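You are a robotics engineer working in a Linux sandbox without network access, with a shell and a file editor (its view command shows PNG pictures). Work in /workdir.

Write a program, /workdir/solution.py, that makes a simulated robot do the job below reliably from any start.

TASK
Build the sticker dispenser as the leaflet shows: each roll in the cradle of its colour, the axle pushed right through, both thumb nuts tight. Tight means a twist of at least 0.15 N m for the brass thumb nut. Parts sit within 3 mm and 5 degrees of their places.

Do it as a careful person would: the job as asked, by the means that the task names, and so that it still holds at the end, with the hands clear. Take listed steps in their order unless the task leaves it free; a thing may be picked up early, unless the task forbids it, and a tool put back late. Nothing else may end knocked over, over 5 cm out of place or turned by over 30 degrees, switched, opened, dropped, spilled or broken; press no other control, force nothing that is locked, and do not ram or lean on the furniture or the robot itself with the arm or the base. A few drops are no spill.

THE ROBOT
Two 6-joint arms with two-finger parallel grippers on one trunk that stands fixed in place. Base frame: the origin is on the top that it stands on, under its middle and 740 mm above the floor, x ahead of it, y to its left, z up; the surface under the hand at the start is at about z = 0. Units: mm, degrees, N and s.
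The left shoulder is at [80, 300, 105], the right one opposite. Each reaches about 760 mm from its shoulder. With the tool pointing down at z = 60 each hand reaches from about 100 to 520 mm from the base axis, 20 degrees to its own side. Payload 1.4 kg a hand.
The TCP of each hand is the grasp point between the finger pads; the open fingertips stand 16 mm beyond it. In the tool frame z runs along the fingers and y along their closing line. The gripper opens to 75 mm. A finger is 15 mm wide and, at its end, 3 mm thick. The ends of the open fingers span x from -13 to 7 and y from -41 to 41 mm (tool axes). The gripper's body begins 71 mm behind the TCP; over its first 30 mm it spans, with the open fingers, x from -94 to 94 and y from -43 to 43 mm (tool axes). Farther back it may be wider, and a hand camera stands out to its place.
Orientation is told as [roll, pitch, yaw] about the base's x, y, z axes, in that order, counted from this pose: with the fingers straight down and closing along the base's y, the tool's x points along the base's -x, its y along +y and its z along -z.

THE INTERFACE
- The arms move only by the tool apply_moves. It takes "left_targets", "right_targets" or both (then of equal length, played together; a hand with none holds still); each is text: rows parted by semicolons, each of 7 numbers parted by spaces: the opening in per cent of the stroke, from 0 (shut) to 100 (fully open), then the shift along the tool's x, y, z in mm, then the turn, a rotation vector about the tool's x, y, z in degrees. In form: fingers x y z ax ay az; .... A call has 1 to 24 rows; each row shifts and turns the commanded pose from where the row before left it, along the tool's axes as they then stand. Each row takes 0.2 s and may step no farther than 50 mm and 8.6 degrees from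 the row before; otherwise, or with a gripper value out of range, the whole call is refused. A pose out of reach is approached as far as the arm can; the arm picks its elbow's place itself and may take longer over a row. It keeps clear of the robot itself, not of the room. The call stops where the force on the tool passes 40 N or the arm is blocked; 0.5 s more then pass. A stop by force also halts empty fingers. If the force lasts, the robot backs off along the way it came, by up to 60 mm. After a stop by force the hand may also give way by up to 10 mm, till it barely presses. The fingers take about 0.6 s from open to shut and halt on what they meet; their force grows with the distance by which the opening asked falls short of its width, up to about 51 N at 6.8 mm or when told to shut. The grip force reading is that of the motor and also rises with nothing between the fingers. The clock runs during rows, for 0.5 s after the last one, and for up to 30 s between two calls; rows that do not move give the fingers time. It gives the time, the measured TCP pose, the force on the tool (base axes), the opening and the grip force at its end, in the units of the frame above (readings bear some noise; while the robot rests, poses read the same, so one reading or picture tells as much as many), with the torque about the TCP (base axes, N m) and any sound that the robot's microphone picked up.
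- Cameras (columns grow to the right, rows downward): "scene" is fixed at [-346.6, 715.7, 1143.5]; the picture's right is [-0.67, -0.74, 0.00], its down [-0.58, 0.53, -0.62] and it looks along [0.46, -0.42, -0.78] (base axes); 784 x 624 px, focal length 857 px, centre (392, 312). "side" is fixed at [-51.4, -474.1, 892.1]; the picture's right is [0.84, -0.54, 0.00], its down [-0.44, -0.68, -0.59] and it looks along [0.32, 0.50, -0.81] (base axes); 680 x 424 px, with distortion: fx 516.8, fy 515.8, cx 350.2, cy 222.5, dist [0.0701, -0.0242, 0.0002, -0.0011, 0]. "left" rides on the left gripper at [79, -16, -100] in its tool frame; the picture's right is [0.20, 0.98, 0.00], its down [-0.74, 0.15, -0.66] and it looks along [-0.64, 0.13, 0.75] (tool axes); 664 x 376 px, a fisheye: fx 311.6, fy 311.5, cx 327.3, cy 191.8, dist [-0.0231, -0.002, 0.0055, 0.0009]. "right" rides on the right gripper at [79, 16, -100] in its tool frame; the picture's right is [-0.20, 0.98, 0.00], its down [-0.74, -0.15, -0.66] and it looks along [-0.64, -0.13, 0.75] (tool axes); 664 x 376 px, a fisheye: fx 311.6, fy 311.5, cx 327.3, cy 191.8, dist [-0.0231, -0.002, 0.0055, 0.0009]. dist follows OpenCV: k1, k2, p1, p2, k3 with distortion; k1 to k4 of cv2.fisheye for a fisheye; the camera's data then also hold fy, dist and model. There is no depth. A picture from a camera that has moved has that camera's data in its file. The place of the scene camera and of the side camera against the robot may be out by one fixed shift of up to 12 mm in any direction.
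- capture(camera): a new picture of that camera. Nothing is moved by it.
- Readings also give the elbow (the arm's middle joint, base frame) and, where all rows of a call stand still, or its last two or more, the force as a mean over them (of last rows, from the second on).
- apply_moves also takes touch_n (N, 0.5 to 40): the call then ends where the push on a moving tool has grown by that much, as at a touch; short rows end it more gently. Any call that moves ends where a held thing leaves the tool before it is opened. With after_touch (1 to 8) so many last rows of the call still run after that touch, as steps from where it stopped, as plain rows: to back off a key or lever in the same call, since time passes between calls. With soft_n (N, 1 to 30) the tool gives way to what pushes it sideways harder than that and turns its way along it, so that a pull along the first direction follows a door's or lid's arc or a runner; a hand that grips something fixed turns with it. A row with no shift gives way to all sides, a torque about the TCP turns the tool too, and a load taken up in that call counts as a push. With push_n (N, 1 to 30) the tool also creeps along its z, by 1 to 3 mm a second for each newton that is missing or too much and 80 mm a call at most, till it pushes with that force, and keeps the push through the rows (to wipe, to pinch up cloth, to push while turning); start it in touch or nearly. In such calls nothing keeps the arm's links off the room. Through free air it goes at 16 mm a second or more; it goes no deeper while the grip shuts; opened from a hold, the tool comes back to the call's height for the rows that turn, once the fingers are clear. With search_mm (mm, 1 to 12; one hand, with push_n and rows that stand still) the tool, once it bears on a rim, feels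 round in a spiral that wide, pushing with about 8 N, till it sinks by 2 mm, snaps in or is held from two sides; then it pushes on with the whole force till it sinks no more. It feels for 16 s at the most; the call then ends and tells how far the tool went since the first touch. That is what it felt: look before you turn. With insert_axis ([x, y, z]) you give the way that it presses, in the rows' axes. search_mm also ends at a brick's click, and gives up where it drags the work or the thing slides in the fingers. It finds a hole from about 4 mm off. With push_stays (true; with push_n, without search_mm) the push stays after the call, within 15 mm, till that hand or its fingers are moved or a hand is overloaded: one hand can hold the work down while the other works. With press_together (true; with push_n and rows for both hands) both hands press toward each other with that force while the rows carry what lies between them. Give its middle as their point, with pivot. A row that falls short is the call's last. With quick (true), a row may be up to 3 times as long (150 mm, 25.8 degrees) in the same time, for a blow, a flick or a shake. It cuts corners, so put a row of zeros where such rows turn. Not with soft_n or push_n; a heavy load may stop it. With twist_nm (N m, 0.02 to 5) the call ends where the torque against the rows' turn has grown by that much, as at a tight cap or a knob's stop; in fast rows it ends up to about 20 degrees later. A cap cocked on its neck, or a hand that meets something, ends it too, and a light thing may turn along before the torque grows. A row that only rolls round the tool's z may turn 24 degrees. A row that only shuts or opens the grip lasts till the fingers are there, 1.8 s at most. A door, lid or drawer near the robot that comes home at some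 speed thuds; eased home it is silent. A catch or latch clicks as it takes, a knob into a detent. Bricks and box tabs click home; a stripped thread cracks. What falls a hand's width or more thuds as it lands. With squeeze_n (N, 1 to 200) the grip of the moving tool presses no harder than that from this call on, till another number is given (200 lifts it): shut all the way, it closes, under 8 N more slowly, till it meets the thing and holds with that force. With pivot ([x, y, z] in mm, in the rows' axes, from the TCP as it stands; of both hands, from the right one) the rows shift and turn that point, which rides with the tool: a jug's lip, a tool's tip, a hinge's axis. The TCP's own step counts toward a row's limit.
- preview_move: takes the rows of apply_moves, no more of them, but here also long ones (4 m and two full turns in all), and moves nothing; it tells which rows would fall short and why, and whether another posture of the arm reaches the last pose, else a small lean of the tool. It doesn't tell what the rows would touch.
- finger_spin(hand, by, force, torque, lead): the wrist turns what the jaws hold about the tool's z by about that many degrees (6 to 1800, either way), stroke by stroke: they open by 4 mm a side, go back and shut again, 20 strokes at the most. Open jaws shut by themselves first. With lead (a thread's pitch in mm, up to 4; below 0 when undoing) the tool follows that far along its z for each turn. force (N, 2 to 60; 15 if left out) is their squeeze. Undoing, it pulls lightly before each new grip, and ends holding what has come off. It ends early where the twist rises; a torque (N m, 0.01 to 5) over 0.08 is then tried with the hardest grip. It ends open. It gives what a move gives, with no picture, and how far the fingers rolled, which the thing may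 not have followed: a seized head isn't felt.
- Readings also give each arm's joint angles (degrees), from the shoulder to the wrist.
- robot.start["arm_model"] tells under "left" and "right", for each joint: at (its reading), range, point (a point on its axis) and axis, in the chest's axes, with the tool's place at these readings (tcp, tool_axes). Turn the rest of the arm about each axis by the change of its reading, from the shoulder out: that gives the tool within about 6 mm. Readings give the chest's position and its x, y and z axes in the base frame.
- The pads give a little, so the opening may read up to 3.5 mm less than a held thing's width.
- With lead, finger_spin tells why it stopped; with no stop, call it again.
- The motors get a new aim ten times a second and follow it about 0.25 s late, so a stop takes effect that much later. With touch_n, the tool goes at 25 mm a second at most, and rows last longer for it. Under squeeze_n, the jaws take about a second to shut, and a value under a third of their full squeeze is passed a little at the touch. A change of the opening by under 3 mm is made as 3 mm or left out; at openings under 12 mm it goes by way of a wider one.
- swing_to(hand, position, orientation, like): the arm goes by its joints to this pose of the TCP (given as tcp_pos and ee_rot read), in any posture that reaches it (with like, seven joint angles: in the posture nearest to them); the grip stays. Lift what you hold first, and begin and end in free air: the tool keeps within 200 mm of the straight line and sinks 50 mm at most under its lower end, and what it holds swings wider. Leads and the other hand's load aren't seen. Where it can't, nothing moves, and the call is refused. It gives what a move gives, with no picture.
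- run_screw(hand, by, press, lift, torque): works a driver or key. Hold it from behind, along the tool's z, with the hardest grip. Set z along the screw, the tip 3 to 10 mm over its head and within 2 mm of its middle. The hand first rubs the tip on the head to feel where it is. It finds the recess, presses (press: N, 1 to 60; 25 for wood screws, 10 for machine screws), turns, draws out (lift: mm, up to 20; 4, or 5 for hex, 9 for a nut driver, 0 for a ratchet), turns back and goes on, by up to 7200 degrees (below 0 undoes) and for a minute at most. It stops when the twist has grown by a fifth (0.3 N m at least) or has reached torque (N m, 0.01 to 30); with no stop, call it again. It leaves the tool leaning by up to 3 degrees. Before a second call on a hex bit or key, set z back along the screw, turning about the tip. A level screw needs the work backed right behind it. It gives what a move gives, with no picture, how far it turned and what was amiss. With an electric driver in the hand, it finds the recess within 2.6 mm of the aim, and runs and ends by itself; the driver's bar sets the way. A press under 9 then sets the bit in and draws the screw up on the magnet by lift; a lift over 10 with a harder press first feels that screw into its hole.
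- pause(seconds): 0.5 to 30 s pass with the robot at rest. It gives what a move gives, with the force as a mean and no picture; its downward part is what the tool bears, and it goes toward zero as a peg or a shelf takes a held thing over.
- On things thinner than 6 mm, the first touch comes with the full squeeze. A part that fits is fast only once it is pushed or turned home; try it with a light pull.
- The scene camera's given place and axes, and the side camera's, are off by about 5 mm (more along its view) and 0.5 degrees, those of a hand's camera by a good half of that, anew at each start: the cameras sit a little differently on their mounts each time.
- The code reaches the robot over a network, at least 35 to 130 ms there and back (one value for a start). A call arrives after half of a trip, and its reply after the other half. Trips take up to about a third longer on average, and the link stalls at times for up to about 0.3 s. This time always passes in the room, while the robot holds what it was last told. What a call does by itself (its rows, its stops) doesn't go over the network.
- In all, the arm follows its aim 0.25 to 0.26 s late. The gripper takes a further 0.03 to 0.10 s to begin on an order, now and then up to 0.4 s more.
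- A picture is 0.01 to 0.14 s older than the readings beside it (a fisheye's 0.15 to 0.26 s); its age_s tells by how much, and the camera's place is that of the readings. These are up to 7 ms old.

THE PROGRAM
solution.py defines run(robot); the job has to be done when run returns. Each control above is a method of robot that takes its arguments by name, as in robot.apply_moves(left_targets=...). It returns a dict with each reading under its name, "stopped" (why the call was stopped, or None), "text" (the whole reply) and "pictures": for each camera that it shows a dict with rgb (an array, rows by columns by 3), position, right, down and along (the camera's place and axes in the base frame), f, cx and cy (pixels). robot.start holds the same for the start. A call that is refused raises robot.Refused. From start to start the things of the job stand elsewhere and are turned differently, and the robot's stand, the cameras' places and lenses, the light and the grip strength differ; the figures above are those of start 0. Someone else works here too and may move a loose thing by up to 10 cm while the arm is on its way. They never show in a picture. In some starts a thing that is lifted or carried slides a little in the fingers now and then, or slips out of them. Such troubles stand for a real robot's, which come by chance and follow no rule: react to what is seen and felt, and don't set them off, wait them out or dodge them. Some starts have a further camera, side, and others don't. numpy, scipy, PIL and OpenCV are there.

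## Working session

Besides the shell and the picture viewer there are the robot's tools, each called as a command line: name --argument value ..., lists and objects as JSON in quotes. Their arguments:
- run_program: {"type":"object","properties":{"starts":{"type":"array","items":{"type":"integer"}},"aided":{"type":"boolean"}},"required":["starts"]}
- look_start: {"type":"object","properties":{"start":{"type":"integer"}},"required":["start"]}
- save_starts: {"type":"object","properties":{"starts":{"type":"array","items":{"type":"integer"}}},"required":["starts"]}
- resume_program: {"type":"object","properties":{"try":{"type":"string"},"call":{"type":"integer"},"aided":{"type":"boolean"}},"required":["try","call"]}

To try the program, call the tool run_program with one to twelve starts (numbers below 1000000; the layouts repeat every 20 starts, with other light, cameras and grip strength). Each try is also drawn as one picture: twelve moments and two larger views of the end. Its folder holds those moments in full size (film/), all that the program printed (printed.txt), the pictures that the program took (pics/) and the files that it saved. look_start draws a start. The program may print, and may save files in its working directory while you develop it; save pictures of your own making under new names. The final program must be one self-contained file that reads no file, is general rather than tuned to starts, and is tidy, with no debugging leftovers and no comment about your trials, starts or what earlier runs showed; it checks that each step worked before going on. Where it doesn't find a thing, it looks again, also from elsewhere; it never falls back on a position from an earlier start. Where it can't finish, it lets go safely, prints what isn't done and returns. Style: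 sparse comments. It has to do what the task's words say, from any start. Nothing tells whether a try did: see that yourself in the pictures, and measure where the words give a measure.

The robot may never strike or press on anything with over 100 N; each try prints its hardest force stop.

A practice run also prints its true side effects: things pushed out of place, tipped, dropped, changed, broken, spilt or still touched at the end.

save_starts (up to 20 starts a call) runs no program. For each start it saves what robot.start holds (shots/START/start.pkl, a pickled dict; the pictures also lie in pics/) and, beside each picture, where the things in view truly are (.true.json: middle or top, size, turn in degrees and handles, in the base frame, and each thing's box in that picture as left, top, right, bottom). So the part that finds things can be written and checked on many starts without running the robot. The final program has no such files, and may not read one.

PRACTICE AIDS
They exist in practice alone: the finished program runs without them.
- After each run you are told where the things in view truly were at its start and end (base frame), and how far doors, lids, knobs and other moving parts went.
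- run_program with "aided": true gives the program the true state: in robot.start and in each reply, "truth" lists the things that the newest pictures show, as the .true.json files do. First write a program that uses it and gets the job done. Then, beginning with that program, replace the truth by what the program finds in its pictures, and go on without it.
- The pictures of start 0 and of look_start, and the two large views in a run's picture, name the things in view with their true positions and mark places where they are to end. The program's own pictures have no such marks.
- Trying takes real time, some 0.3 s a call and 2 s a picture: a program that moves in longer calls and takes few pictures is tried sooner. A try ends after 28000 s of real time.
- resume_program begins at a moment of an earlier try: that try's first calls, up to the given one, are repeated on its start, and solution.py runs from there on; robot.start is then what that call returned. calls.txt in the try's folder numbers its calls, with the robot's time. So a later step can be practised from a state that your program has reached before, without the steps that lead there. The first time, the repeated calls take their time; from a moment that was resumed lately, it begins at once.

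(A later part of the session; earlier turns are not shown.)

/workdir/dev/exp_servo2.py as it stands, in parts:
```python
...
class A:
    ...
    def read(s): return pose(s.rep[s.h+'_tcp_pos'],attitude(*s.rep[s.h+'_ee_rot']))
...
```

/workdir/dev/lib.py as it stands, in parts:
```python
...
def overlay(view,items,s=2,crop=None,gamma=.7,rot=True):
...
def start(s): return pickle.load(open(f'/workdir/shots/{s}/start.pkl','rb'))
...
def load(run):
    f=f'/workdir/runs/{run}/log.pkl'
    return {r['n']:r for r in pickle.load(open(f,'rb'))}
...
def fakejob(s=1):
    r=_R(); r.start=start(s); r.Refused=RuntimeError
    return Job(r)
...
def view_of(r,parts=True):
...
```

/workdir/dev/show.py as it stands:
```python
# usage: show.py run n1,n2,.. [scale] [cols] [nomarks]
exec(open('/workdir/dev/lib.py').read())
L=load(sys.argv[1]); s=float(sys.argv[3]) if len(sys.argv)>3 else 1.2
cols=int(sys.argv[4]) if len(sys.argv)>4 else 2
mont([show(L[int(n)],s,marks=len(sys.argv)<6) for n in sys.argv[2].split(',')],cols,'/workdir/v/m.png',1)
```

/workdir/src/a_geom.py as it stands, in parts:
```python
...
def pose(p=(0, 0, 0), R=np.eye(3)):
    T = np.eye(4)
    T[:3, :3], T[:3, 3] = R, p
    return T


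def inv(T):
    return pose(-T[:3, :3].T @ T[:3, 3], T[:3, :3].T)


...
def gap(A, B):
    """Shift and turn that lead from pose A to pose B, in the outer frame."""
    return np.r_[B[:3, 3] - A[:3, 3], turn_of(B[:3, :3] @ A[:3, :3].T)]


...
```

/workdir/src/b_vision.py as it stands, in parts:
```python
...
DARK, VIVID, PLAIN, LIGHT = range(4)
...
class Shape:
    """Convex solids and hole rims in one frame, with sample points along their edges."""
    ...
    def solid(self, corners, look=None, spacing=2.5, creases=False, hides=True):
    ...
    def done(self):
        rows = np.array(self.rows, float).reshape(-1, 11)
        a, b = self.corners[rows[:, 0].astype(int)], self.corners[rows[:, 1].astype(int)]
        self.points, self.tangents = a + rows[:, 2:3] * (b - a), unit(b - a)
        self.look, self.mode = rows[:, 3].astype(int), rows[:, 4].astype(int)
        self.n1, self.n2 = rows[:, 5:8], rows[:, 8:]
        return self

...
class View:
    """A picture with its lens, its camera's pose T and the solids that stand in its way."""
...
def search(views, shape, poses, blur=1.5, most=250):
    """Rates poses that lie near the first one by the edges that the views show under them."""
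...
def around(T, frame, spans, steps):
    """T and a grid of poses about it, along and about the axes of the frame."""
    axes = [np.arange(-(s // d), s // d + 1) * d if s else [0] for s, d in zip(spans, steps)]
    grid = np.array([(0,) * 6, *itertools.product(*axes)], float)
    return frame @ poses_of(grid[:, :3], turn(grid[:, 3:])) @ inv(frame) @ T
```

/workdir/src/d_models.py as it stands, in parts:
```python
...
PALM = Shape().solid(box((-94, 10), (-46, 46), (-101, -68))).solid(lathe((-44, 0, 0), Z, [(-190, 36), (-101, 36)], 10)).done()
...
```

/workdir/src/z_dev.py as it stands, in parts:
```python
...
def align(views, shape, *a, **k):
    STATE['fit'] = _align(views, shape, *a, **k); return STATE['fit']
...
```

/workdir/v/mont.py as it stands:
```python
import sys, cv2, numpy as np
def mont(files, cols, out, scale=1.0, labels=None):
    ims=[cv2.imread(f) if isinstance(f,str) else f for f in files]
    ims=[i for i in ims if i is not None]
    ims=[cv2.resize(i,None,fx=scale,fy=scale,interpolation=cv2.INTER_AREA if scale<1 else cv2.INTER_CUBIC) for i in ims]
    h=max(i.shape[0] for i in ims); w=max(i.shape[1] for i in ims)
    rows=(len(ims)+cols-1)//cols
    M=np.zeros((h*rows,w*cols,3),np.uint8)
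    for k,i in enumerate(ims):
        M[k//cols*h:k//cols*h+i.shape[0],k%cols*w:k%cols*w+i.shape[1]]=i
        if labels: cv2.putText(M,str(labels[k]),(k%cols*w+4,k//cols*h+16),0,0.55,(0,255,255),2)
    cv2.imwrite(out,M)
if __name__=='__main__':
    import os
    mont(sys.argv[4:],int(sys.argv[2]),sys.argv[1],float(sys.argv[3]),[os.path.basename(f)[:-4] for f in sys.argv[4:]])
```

View /workdir/v/m.png

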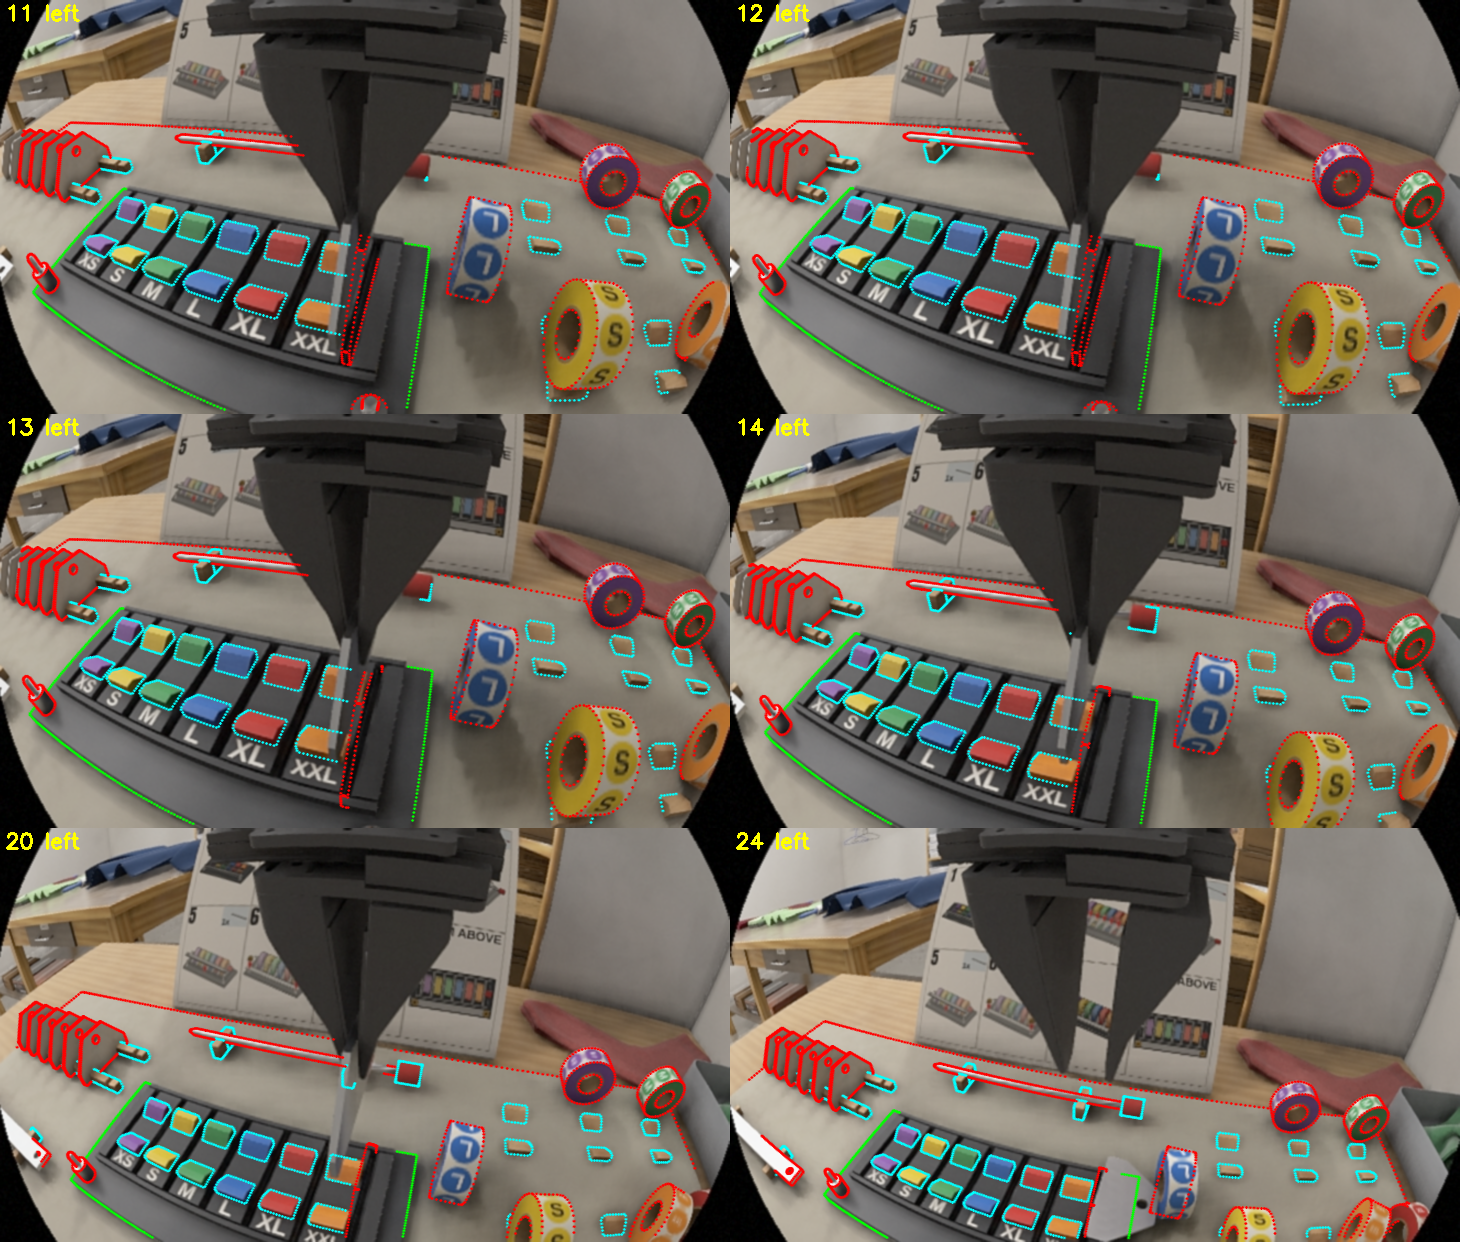

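```bash
cd /workdir; for s in 20 21 22 23 24 25 26 28 32 33 35 36; do echo "$s $(grep -E " mount " runs/016_start$s/printed.txt | tr '\n' ' ')"; done; ls shots | tr '\n' ' '; ls shots/1 shots/1/pics; python - <<'E'
import pickle
s=pickle.load(open('/workdir/shots/1/start.pkl','rb'))
p=s['pictures']['left']; print({k:v for k,v in p.items() if k!='rgb'})
E
```

```text
20   mount left 0.73 [  81.17  -18.06 -100.58]   mount right 0.69 [  82.61   17.3  -100.77] 
21   mount left 0.37 [  78.6  -16.3 -100. ]   mount right 0.53 [ 77.01  14.71 -98.22] 
22   mount left 0.73 [ 77.   -14.52 -96.75]   mount right 0.70 [ 74.38  15.01 -97.56] 
23   mount left 0.71 [ 76.41 -16.42 -98.07]   mount right 0.36 [  78.6   16.3 -100. ] 
24   mount left 0.72 [ 79.46 -16.17 -99.08]   mount right 0.59 [ 78.53  11.73 -96.72] 
25   mount left 0.66 [  81.81  -14.99 -102.14]   mount right 0.63 [  81.25   15.74 -103.53] 
26   mount left 0.72 [  80.17  -14.99 -102.11]   mount right 0.69 [  78.61   16.4  -100.13] 
28   mount left 0.68 [  80.49  -16.05 -102.36]   mount right 0.57 [ 79.53  15.91 -98.41] 
32   mount left 0.70 [ 79.07 -14.48 -98.21]   mount right 0.64 [  82.95   17.21 -103.13] 
33   mount left 0.70 [ 82.1  -13.84 -99.85]   mount right 0.61 [  76.91   16.7  -100.54] 
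35   mount left 0.74 [  81.87  -17.14 -105.02]   mount right 0.62 [ 80.26  16.78 -98.89] 
36   mount left 0.71 [ 80.59 -14.26 -98.13]   mount right 0.73 [ 79.54  17.02 -98.24] 
0 1 10 11 12 13 14 15 16 17 18 19 2 3 4 5 6 7 8 9 shots/1:
pics
start.pkl

shots/1/pics:
000_left.json
000_left.png
000_left.true.json
000_right.json
000_right.png
000_right.true.json
000_scene.json
000_scene.png
000_scene.true.json
000_side.json
000_side.png
000_side.true.json
{'position': array([320. , 280.6, 213.8]), 'right': array([-0.2057,  0.9786, -0.0033]), 'down': array([0.7477, 0.1593, 0.6446]), 'along': array([ 0.6313,  0.1302, -0.7645]), 'f': 311.6, 'cx': 327.3, 'cy': 191.8, 'fy': 311.5, 'dist': array([-0.0231, -0.002 ,  0.0055,  0.0009]), 'model': 'fisheye', 'age_s': 0.164}
```

```bash
cd /workdir; ls runs/016_start21/pics | head -8; cat > dev/t_cal.py <<'E'
exec(open('/workdir/dev/lib.py').read())
def fingers_shape(arm,width):
    fingers=Shape()
    for finger,way in arm.fingers:
        for faces,look in zip(finger.faces,(DARK,DARK,None)):
            fingers.solid(np.unique(faces.reshape(-1,3),axis=0)+(0,way*width/2,0),look,1.2)
    return fingers.done()
j=fakejob()
ims=[]
for run,n in (('016_start21',1),('016_start23',3),('016_start24',3),('016_start20',3)):
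    r=load(run)[n]; v=view_of(r); arm=j.arms[r['side']=='right']
    v.T=r['mount']; v.blockers=[(PALM,pose((4,0,5)),0.)]
    ims.append(overlay(v,[(fingers_shape(arm,r['width']),np.eye(4))],1.6,(100,120,560,376)))
mont(ims,2,'/workdir/v/m.png',1)
E
python dev/t_cal.py
```

```text
000_left.json
000_left.png
000_right.json
000_right.png
000_scene.json
000_scene.png
000_side.json
000_side.png
```

View /workdir/v/m.png

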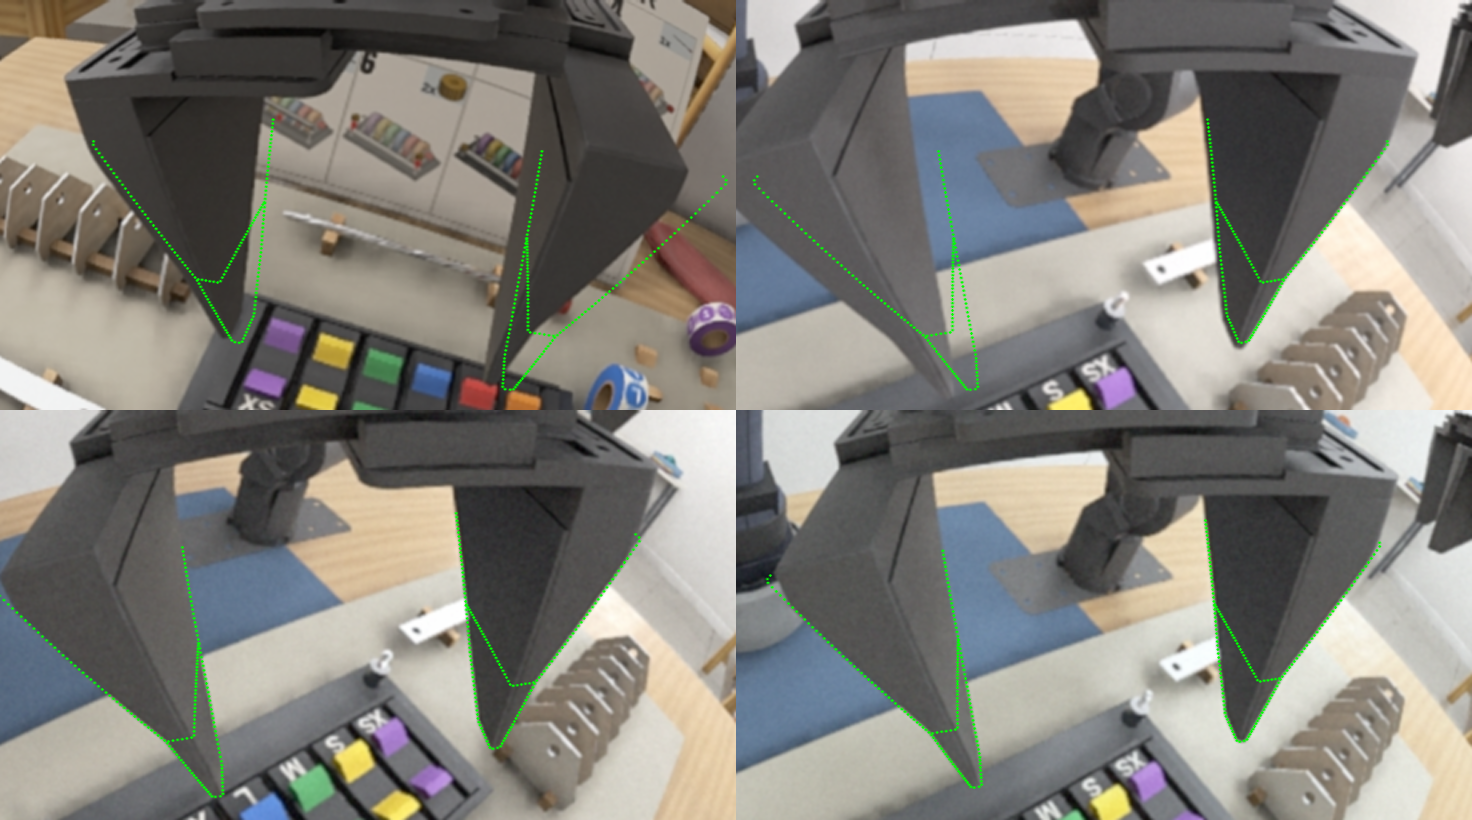

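save_starts --starts '[20,21,22,23,24,25,26,28,32,33,35,36]'

```text
shots/20: start.pkl, pics/000_scene.true.json, pics/000_right.true.json, pics/000_left.true.json, pics/000_side.true.json
shots/21: start.pkl, pics/000_scene.true.json, pics/000_right.true.json, pics/000_left.true.json, pics/000_side.true.json
shots/22: start.pkl, pics/000_scene.true.json, pics/000_right.true.json, pics/000_left.true.json, pics/000_side.true.json
shots/23: start.pkl, pics/000_scene.true.json, pics/000_right.true.json, pics/000_left.true.json, pics/000_side.true.json
shots/24: start.pkl, pics/000_scene.true.json, pics/000_right.true.json, pics/000_left.true.json, pics/000_side.true.json
shots/25: start.pkl, pics/000_scene.true.json, pics/000_right.true.json, pics/000_left.true.json, pics/000_side.true.json
shots/26: start.pkl, pics/000_scene.true.json, pics/000_right.true.json, pics/000_left.true.json, pics/000_side.true.json
shots/28: start.pkl, pics/000_scene.true.json, pics/000_right.true.json, pics/000_left.true.json, pics/000_side.true.json
shots/32: start.pkl, pics/000_scene.true.json, pics/000_right.true.json, pics/000_left.true.json, pics/000_side.true.json
shots/33: start.pkl, pics/000_scene.true.json, pics/000_right.true.json, pics/000_left.true.json, pics/000_side.true.json
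shots/35: start.pkl, pics/000_scene.true.json, pics/000_right.true.json, pics/000_left.true.json, pics/000_side.true.json
shots/36: start.pkl, pics/000_scene.true.json, pics/000_right.true.json, pics/000_left.true.json, pics/000_side.true.json
```

```bash
cd /workdir; cat > dev/t_cal2.py <<'E'
exec(open('/workdir/dev/lib.py').read())
def fingers_shape(arm,width):
    fingers=Shape()
    for finger,way in arm.fingers:
        for faces,look in zip(finger.faces,(DARK,DARK,None)):
            fingers.solid(np.unique(faces.reshape(-1,3),axis=0)+(0,way*width/2,0),look,1.2)
    fingers.rows=[r for r in fingers.rows if abs(fingers.corners[[r[0],r[1]],2]+10.4).max()>0.01]
    return fingers.done()
def cal(arm,views,width):
    f=fingers_shape(arm,width)
    views=[copy.copy(v) for v in views]
    for v in views: v.T,v.blockers=arm.mount,[(PALM,pose((4,0,5)),0.)]
    poses=around(np.eye(4),np.eye(4),(10,10,10,0,0,0),(2,1,2,1,1,1))
    m=search(views,f,poses,2.5,150)
    fit=align(views,f,np.eye(4),(3,3,3,0.25,0.25,0.25),arm.mount,(6,4,3,2,2),poses[m.argmax()])
    return fit,inv(fit.T)@arm.mount
if __name__=='__main__':
  j=fakejob()
  for s in [20,21,22,23,24,25,26,28,32,33,35,36]:
    L=load(f'016_start{s}')
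    for arm in j.arms:
        st=start(s); t=time.time()
        fit,m=cal(arm,[View(st['pictures'][arm.side])],st[arm.side+'_width'])
        out=f'{s} {arm.side:5s} {fit.share:.2f} {gap(arm.mount,m).round(1)}'
        rs=[r for r in L.values() if r['side']==arm.side and r['width']>74][:4]
        fit,m=cal(arm,[view_of(r) for r in rs],rs[0]['width'])
        out+=f' | {fit.share:.2f} {gap(arm.mount,m).round(1)}'
        old=gap(arm.mount,rs[-1]['mount']).round(1)[:3]
        rs=[r for r in L.values() if r['side']==arm.side and 15<r['width']<23][:3]
        rs=[r for r in rs if abs(r['width']-rs[0]['width'])<0.7]
        if rs:
            fit,m=cal(arm,[view_of(r) for r in rs],np.mean([r['width'] for r in rs]))
            out+=f' | {fit.share:.2f} {gap(arm.mount,m).round(1)[:3]}'
        print(out,'old',old)
E
OMP_NUM_THREADS=1 python dev/t_cal2.py
```

```text
20 left  0.92 [ 2.6 -1.8 -0.5  0.2  0.  -0. ] | 0.83 [ 2.5 -1.8 -0.7  0.2  0.1 -0. ] | 0.91 [ 2.4 -1.7 -1.2] old [ 2.6 -1.8 -0.6]
20 right 0.83 [ 4.   1.1 -0.7 -0.1  0.1  0.1] | 0.81 [ 4.   0.9 -0.8 -0.1  0.2  0. ] old [ 4.   1.  -0.8]
21 left  0.94 [ 1.6 -4.8 -1.8  0.2 -0.  -0. ] | 0.83 [ 1.7 -4.9 -1.8  0.1 -0.1 -0.1] | 0.90 [ 1.3 -5.3 -2.1] old [0. 0. 0.]
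21 right 0.57 [-1.5 -1.5  1.6 -0.  -0.   0. ] | 0.74 [-1.6 -1.8  1.7 -0.1 -0.  -0. ] | 0.86 [-2.2 -1.8  0.9] old [-1.6 -1.6  1.8]
22 left  0.96 [-1.6  1.8  3.3 -0.1  0.1  0. ] | 0.88 [-1.6  1.7  3.2 -0.1  0.1 -0. ] | 0.94 [-2.3  2.2  2.7] old [-1.6  1.8  3.3]
22 right 0.84 [-4.2 -1.4  2.4  0.3 -0.2 -0.1] | 0.85 [-4.2 -1.   2.5  0.4 -0.2  0. ] | 0.66 [-4.4 -1.   0.7] old [-4.2 -1.3  2.4]
23 left  0.88 [-2.2 -0.1  1.9  0.1 -0.1 -0.1] | 0.80 [-1.9 -0.4  1.5  0.1 -0.2 -0.2] | 0.91 [-2.7 -0.2  1. ] old [-2.2 -0.1  1.9]
23 right 0.86 [-5.9 -4.9  7.   0.2 -0.  -0. ] | 0.80 [-5.9 -5.   7.1  0.1 -0.  -0. ] old [0. 0. 0.]
24 left  0.95 [ 0.9  0.2  1.  -0.   0.   0.1] | 0.84 [ 0.9  0.3  0.9 -0.   0.1  0.1] | 0.90 [-0.   0.4  1. ] old [0.9 0.1 0.9]
24 right 0.67 [ 0.  -4.6  3.  -0.1 -0.   0.2] | 0.81 [-0.1 -4.4  3.3 -0.1 -0.   0.3] old [-0.1 -4.6  3.3]
25 left  0.86 [ 3.2  1.4 -2.1 -0.1 -0.   0.1] | 0.81 [ 3.3  1.4 -2.1 -0.1 -0.1  0.1] | 0.93 [ 2.4  1.8 -2.6] old [ 3.2  1.3 -2.1]
25 right 0.74 [ 2.7 -0.6 -3.5 -0.  -0.1  0.1] | 0.81 [ 2.6 -0.6 -3.6 -0.1 -0.   0.1] old [ 2.6 -0.6 -3.5]
26 left  0.95 [ 1.6  1.3 -2.1  0.1  0.1 -0.1] | 0.75 [ 1.5  1.2 -2.2  0.1  0.2 -0.2] | 0.81 [ 1.1  1.5 -1.5] old [ 1.6  1.3 -2.1]
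26 right 0.77 [-0.   0.1 -0.1 -0.  -0.1  0.1] | 0.86 [ 0.1  0.1 -0.1 -0.  -0.2  0.1] | 0.69 [-0.8  0.3 -0.5] old [ 0.   0.1 -0.1]
28 left  0.92 [ 1.9  0.3 -2.2  0.2 -0.  -0.1] | 0.81 [ 1.9  0.2 -2.4  0.1 -0.  -0.1] | 0.87 [ 1.4  0.3 -2.1] old [ 1.9  0.2 -2.4]
28 right 0.71 [ 1.  -0.3  1.5  0.   0.1  0. ] | 0.75 [ 0.8 -0.3  1.6 -0.   0.1  0.1] old [ 0.9 -0.4  1.6]
32 left  0.93 [ 0.5  1.9  1.8 -0.3 -0.   0.1] | 0.83 [ 0.5  1.7  1.8 -0.4 -0.  -0. ] | 0.92 [0.1 2.  0.5] old [0.5 1.8 1.8]
32 right 0.78 [ 4.4  0.9 -3.1  0.1  0.  -0. ] | 0.80 [ 4.3  0.8 -3.1  0.   0.  -0. ] old [ 4.4  0.9 -3.1]
33 left  0.83 [ 3.5  2.5  0.2 -0.3  0.   0.1] | 0.85 [ 3.5  2.4  0.2 -0.4  0.1  0.1] | 0.92 [ 3.   2.8 -0.6] old [3.5 2.5 0.1]
33 right 0.74 [-1.7  0.5 -0.6  0.   0.  -0.1] | 0.82 [-1.6  0.2 -0.5 -0.  -0.  -0.1] old [-1.7  0.4 -0.5]
35 left  0.93 [ 3.2 -0.8 -4.9 -0.1  0.1 -0. ] | 0.86 [ 3.5 -1.  -5.4 -0.1  0.1 -0. ] | 0.93 [ 2.5 -0.7 -5.4] old [ 3.3 -0.8 -5. ]
35 right 0.80 [ 1.7  0.6  1.1 -0.1  0.  -0. ] | 0.81 [ 1.6  0.3  1.2 -0.1  0.1 -0.1] | 0.80 [0.7 0.3 1.1] old [1.7 0.5 1.1]
36 left  0.94 [ 2.   2.1  1.9 -0.2  0.   0. ] | 0.79 [ 1.9  1.9  1.9 -0.3  0.1 -0. ] | 0.81 [1.5 2.4 1.2] old [2.  2.  1.9]
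36 right 0.90 [ 0.9  0.7  1.8 -0.   0.1 -0. ] | 0.88 [ 1.   0.7  1.8 -0.1  0.1 -0.1] | 0.89 [1.2 0.9 1. ] old [0.9 0.7 1.8]
```

```bash
cd /workdir; grep -n "yellow" runs/016_start24/printed.txt | head -3; awk '/PLAN yellow/{c++} c==1' runs/016_start24/printed.txt | cut -c1-150 | head -90
```

```text
12:  detect yellow roll 0.79 [3, 4, 5, 6] [ -14.8 -215.    39. ] y [-0.    1.    0.01] z [ 0.   -0.01  1.  ] 1s
219:PLAN yellow roll left cost 1.9 final w 55 z [-0.   -0.16 -0.99] [-0.   -0.17 -0.98] 0.2s
222:  refit yellow roll ok 0.76 n83 [ -14.9 -215.2   39.7] off 265.8 mm 0.3 deg
PLAN yellow roll left cost 1.9 final w 55 z [-0.   -0.16 -0.99] [-0.   -0.17 -0.98] 0.2s
  [300] travel left [-56.  49.  45.  81.  -5. -35.] err [-1.   1.5 -3.1  0.4  0.   0.1]
[300] pic 54 left kit 0.79/144 [ 0.35  0.94 -0.22  0.15  0.03  0.09] 
  refit yellow roll ok 0.76 n83 [ -14.9 -215.2   39.7] off 265.8 mm 0.3 deg
    line err [ 1.4  0.8  3.1 -0.2 -0.3  0.2] F [-1.6, 3.1, -1.5]
    line err [ 0.3 -0.3  1.2 -0.  -0.  -0. ] F [0.4, 0.6, 1.5]
    opening 0 -> 54.0 22.9
    line err [ 0.   0.5 -0.6  0.3  0.2 -0. ] F [-5.3, 8.7, -3.6]
  [313] travel left [-26.   8.  98.  73.  -8. -66.] err [-1.6  0.2 -0.5  0.5 -0.3  0.1]
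[313] pic 55 left kit 0.86/446 [ 0.1  -0.61  0.09  0.03 -0.02 -0.17] 
  held yellow roll 0.93/86 v1 at [-1.6 -0.1 62.3  0.2 -0.  -0.1] hold [ 0.2 -0.1 -7.3]
    line err [-0.3  0.4 -0.2 -0.  -0.   0.1] F [0.4, -1.2, 1.0]
[314] pic 56 left kit 0.90/431 [-0.05 -0.34  0.31 -0.01 -0.02 -0.04] 
  held yellow roll 0.91/84 v1 at [-0.4  0.2 46.2 -0.2 -0.   0. ] hold [ 0.2 -0.2 -7.4]
    line err [-0.3  1.   6.8 -0.1  0.1  0.1] F [2.3, -2.2, 7.4]
[318] pic 57 left kit 0.82/232 [ 0.09 -0.    0.37 -0.02 -0.03  0.01] 
  held yellow roll 0.74/34 v1 at [-0.2  1.   3.7 -0.2  0.   0.1] hold [ 0.2 -0.2 -7.4]
    shake [-0.2  0.9  7.1 -0.2  0.1  0.1] -> [-0.2  0.2  7.  -0.2 -0.4 -0. ]
[321] pic 58 left kit 0.85/237 [ 0.07  0.67 -0.05  0.01  0.05  0.14] 
  held yellow roll 0.75/34 v1 at [-0.2  0.9  3.5 -0.2 -0.   0.1] hold [ 0.1 -0.1 -7.4]
    line err [-1.6  1.1 -0.3  0.1  0.3  0. ] F [-1.1, 0.7, -3.9]
    line err [-1.6  1.   0.3 -0.  -0.1  0. ] F [-2.5, 2.1, -0.8]
[324] pic 59 left kit 0.85/241 [ 0.01  0.15  0.15 -0.03  0.02  0.04] 
  held yellow roll 0.79/38 v1 at [-1.6  1.2  8.4  0.  -0.   0. ] hold [ 0.2 -0.1 -7.4]
    line err [-0.5  0.2  6.7 -0.2 -0.3 -0.1] F [1.8, 0.3, 6.0]
[326] pic 60 left kit 0.83/234 [ 0.1   0.23  0.2  -0.   -0.02  0.06] 
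  held yellow roll 0.75/35 v1 at [-0.4  0.3  3.4 -0.2 -0.  -0. ] hold [ 0.1 -0.1 -7.4]
    shake [-0.3  0.2  6.8 -0.2 -0.3 -0. ] -> [-0.8  2.   4.1  0.6 -0.4  0.1]
[329] pic 61 left kit 0.83/226 [ 0.19  0.09  0.23  0.03 -0.04  0.02] 
  held yellow roll 0.85/38 v1 at [-0.7  2.   0.9  0.7 -0.   0.1] hold [ 0.2 -0.1 -7.4]
    line err [-0.2  0.8 -0.   0.1 -0.1  0. ] F [-0.7, 0.1, -2.1]
[339] pic 62 right kit 0.65/594 [-3.14  0.18 -0.32 -0.15 -0.13  0.39] 
  watch True
[339] pic 63 left kit 0.86/247 [ 0.31 -0.51  0.55 -0.05 -0.11 -0.08] 
[339] pic 64 right kit 0.62/590 [-0.14 -0.01  0.02 -0.01 -0.05  0.03] 
  held yellow roll 0.68/36 v2 at [-0.7  3.5  7.9  3.4 -0.   0.1] hold [ 1.4 -0.2 -7.2]
    line err [ 0.1  0.2  1.5  0.1 -0.1 -0.1] F [2.0, -1.2, -1.5]
[341] pic 65 left kit 0.81/251 [-0.63 -0.35 -0.3   0.05  0.15 -0.06] 
[341] pic 66 right kit 0.64/605 [ 0.03  0.02  0.06  0.01 -0.03  0.01] 
  held yellow roll 0.62/40 v2 at [-0.5 -0.4  9.1  0.2  0.  -0.1] hold [ 1.2 -0.1 -7. ]
    line err [-0.8  0.5  6.1 -0.  -0.2  0. ] F [0.5, 0.1, 6.1]
[344] pic 67 left kit 0.84/253 [ 0.1   0.08  0.15  0.01 -0.03 -0.01] 
[344] pic 68 right kit 0.62/575 [ 0.1   0.12  0.13  0.04 -0.04  0.02] 
  held yellow roll 0.30/8 v2 at [-0.7  3.8 -3.9  0.4 -0.   0.1] hold [ 5.7 -0.2 -1.2]
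    shake [-0.7  3.8 -0.5  0.4 -0.2  0.1] -> [-1.   3.3  0.   0.6  0.2  0.2]
[347] pic 69 left kit 0.86/254 [ 0.17  0.63 -0.04  0.06  0.01  0.1 ] 
[347] pic 70 right kit 0.62/572 [ 0.17  0.12  0.14  0.04 -0.04  0.01] 
  held yellow roll 0.61/19 v2 at [-0.8  7.5 -5.8  5.8  0.   0.3] hold [ 9.7 -0.2  0.3]
    line err [-1.   0.9 -1.   0.2  0.1 -0. ] F [-1.6, 0.5, -3.5]
    line err [-0.7  2.9 -0.1  0.8 -0.4  0.2] F [3.1, -2.7, 1.0]
    shake [-0.7  2.9 -0.1  0.8 -0.4  0.2] -> [-0.5  3.  -0.5  0.7  0.1  0.3]
    shake [-0.5  3.  -0.5  0.7  0.1  0.3] -> [-1.   2.  -0.2  0.5  0.1  0.1]
    shake [-1.   2.  -0.2  0.5  0.1  0.1] -> [-1.   1.7 -0.2  0.6  0.2  0.1]
[360] pic 71 left kit 0.84/321 [ 0.31  0.83  0.07  0.11 -0.01  0.15] 
[360] pic 72 right kit 0.63/601 [ 0.39  0.25  0.25  0.08 -0.07  0.02] 
  held yellow roll 0.74/1 v2 at [ -0.9   5.7 -20.2  -5.4   0.    0.3] hold [20.8 -0.2 26.4]
    line err [ 0.6 -3.3 -0.6 -0.5  0.  -0.5] F [-3.6, 2.8, -3.6]
    shake [ 0.6 -3.3 -0.6 -0.5  0.  -0.5] -> [-1.1 -2.3 -0.2 -0.6  0.1 -0.2]
    shake [-1.1 -2.3 -0.2 -0.6  0.1 -0.2] -> [ 0.1 -0.8 -0.7 -0.2  0.  -0. ]
[368] pic 73 left kit 0.79/419 [-0.07 -0.22  0.23  0.01 -0.03 -0.06] 
[368] pic 74 right kit 0.61/587 [ 0.47  0.3   0.28  0.09 -0.08  0.03] 
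  held yellow roll 0.17/8 v2 at [ 0.  -1.1  7.5 -0.2 -0.  -0.1] hold [20.8 -0.2 26.4]
    line err [ 1.2 -1.2  6.5 -0.4 -0.6 -0.1] F [1.7, -1.4, 6.8]
[371] pic 75 left kit 0.77/399 [-0.05 -0.31  0.23 -0.05 -0.   -0.02] 
[371] pic 76 right kit 0.62/599 [ 0.45  0.28  0.27  0.09 -0.07  0.02] 
  held yellow roll 0.30/18 v2 at [ 1.5 -1.7  3.1 -0.4 -0.  -0.1] hold [20.8 -0.2 26.4]
    shake [ 1.2 -1.4  6.6 -0.4 -0.6 -0.1] -> [ 1.4 -1.1  6.8 -0.5 -0.9  0.1]
[375] pic 77 left kit 0.79/408 [-0.06 -0.2   0.03 -0.03 -0.01 -0.  ] 
[375] pic 78 right kit 0.62/597 [ 0.44  0.27  0.27  0.09 -0.07  0.03] 
  held yellow roll 0.25/20 v2 at [ 1.8 -1.6  3.2 -0.6 -0.   0.1] hold [20.8 -0.2 26.4]
    line err [-0.5 -0.6 -1.4  0.   0.1 -0.1] F [-1.4, 1.1, -2.8]
    line err [ 0.2  0.1  0.6 -0.2 -0.2  0.2] F [-5.0, 2.4, -3.6]
[378] pic 79 left kit 0.75/394 [-0.17 -0.6  -0.04  0.01 -0.01 -0.13] 
[378] pic 80 right kit 0.63/609 [ 0.42  0.26  0.25  0.09 -0.07  0.03] 
  held yellow roll 0.24/17 v2 at [ 0.1 -0.7  8.5 -0.2 -0.   0.1] hold [20.8 -0.2 26.4]
    line err [ 1.3 -0.8  6.5 -0.4 -0.7  0.1] F [3.0, -3.6, 6.5]
[381] pic 81 left kit 0.76/392 [-0.12 -0.22  0.24 -0.02 -0.01 -0.02] 
[381] pic 82 right kit 0.63/603 [ 0.4   0.28  0.24  0.09 -0.06  0.03] 
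  held yellow roll 0.19/7 v2 at [ 1.5 -1.3  3.1 -0.4 -0.   0.1] hold [20.8 -0.2 26.4]
    shake [ 1.2 -1.   6.6 -0.4 -0.7  0.1] -> [ 1.1 -0.3  6.8 -0.5 -0.9  0.1]
[386] pic 83 left kit 0.77/402 [ 0.18  0.33 -0.03 -0.02 -0.01  0.11] 
[386] pic 84 right kit 0.62/598 [ 0.42  0.34  0.21  0.08 -0.06  0.04] 
  held yellow roll 0.36/24 v2 at [ 1.7 -0.3  3.1 -0.6 -0.   0.2] hold [20.8 -0.2 26.4]
    line err [-0.4  0.2 -0.9  0.   0.1  0.1] F [-1.1, 0.0, -2.6]
Trying again: the yellow roll does not sit down.
    line err [-0.  -0.4 -1.3  0.   0.  -0. ] F [-1.2, 0.5, -3.0]
[391] pic 85 left kit 0.75/427 [ 0.05 -0.49 -0.02  0.01 -0.04 -0.1 ] 
  held yellow roll 0.20/16 v1 at [ 2.1 -0.4 47.1 -0.6 -0.   0.3] hold [20.8 -0.2 26.4]
  [394] travel left [-41.  21.  74.  80.  -8. -50.] err [-0.6 -0.   1.6 -0.4 -0.1 -0.4]
[394] pic 86 left kit 0.60/323 [ 0.15  0.26 -0.1  -0.02  0.04  0.05] 
```

```bash
cd /workdir; python dev/show.py 016_start24 57,61,62,68,70,74 1.1 2
```

```text
(no output)
```

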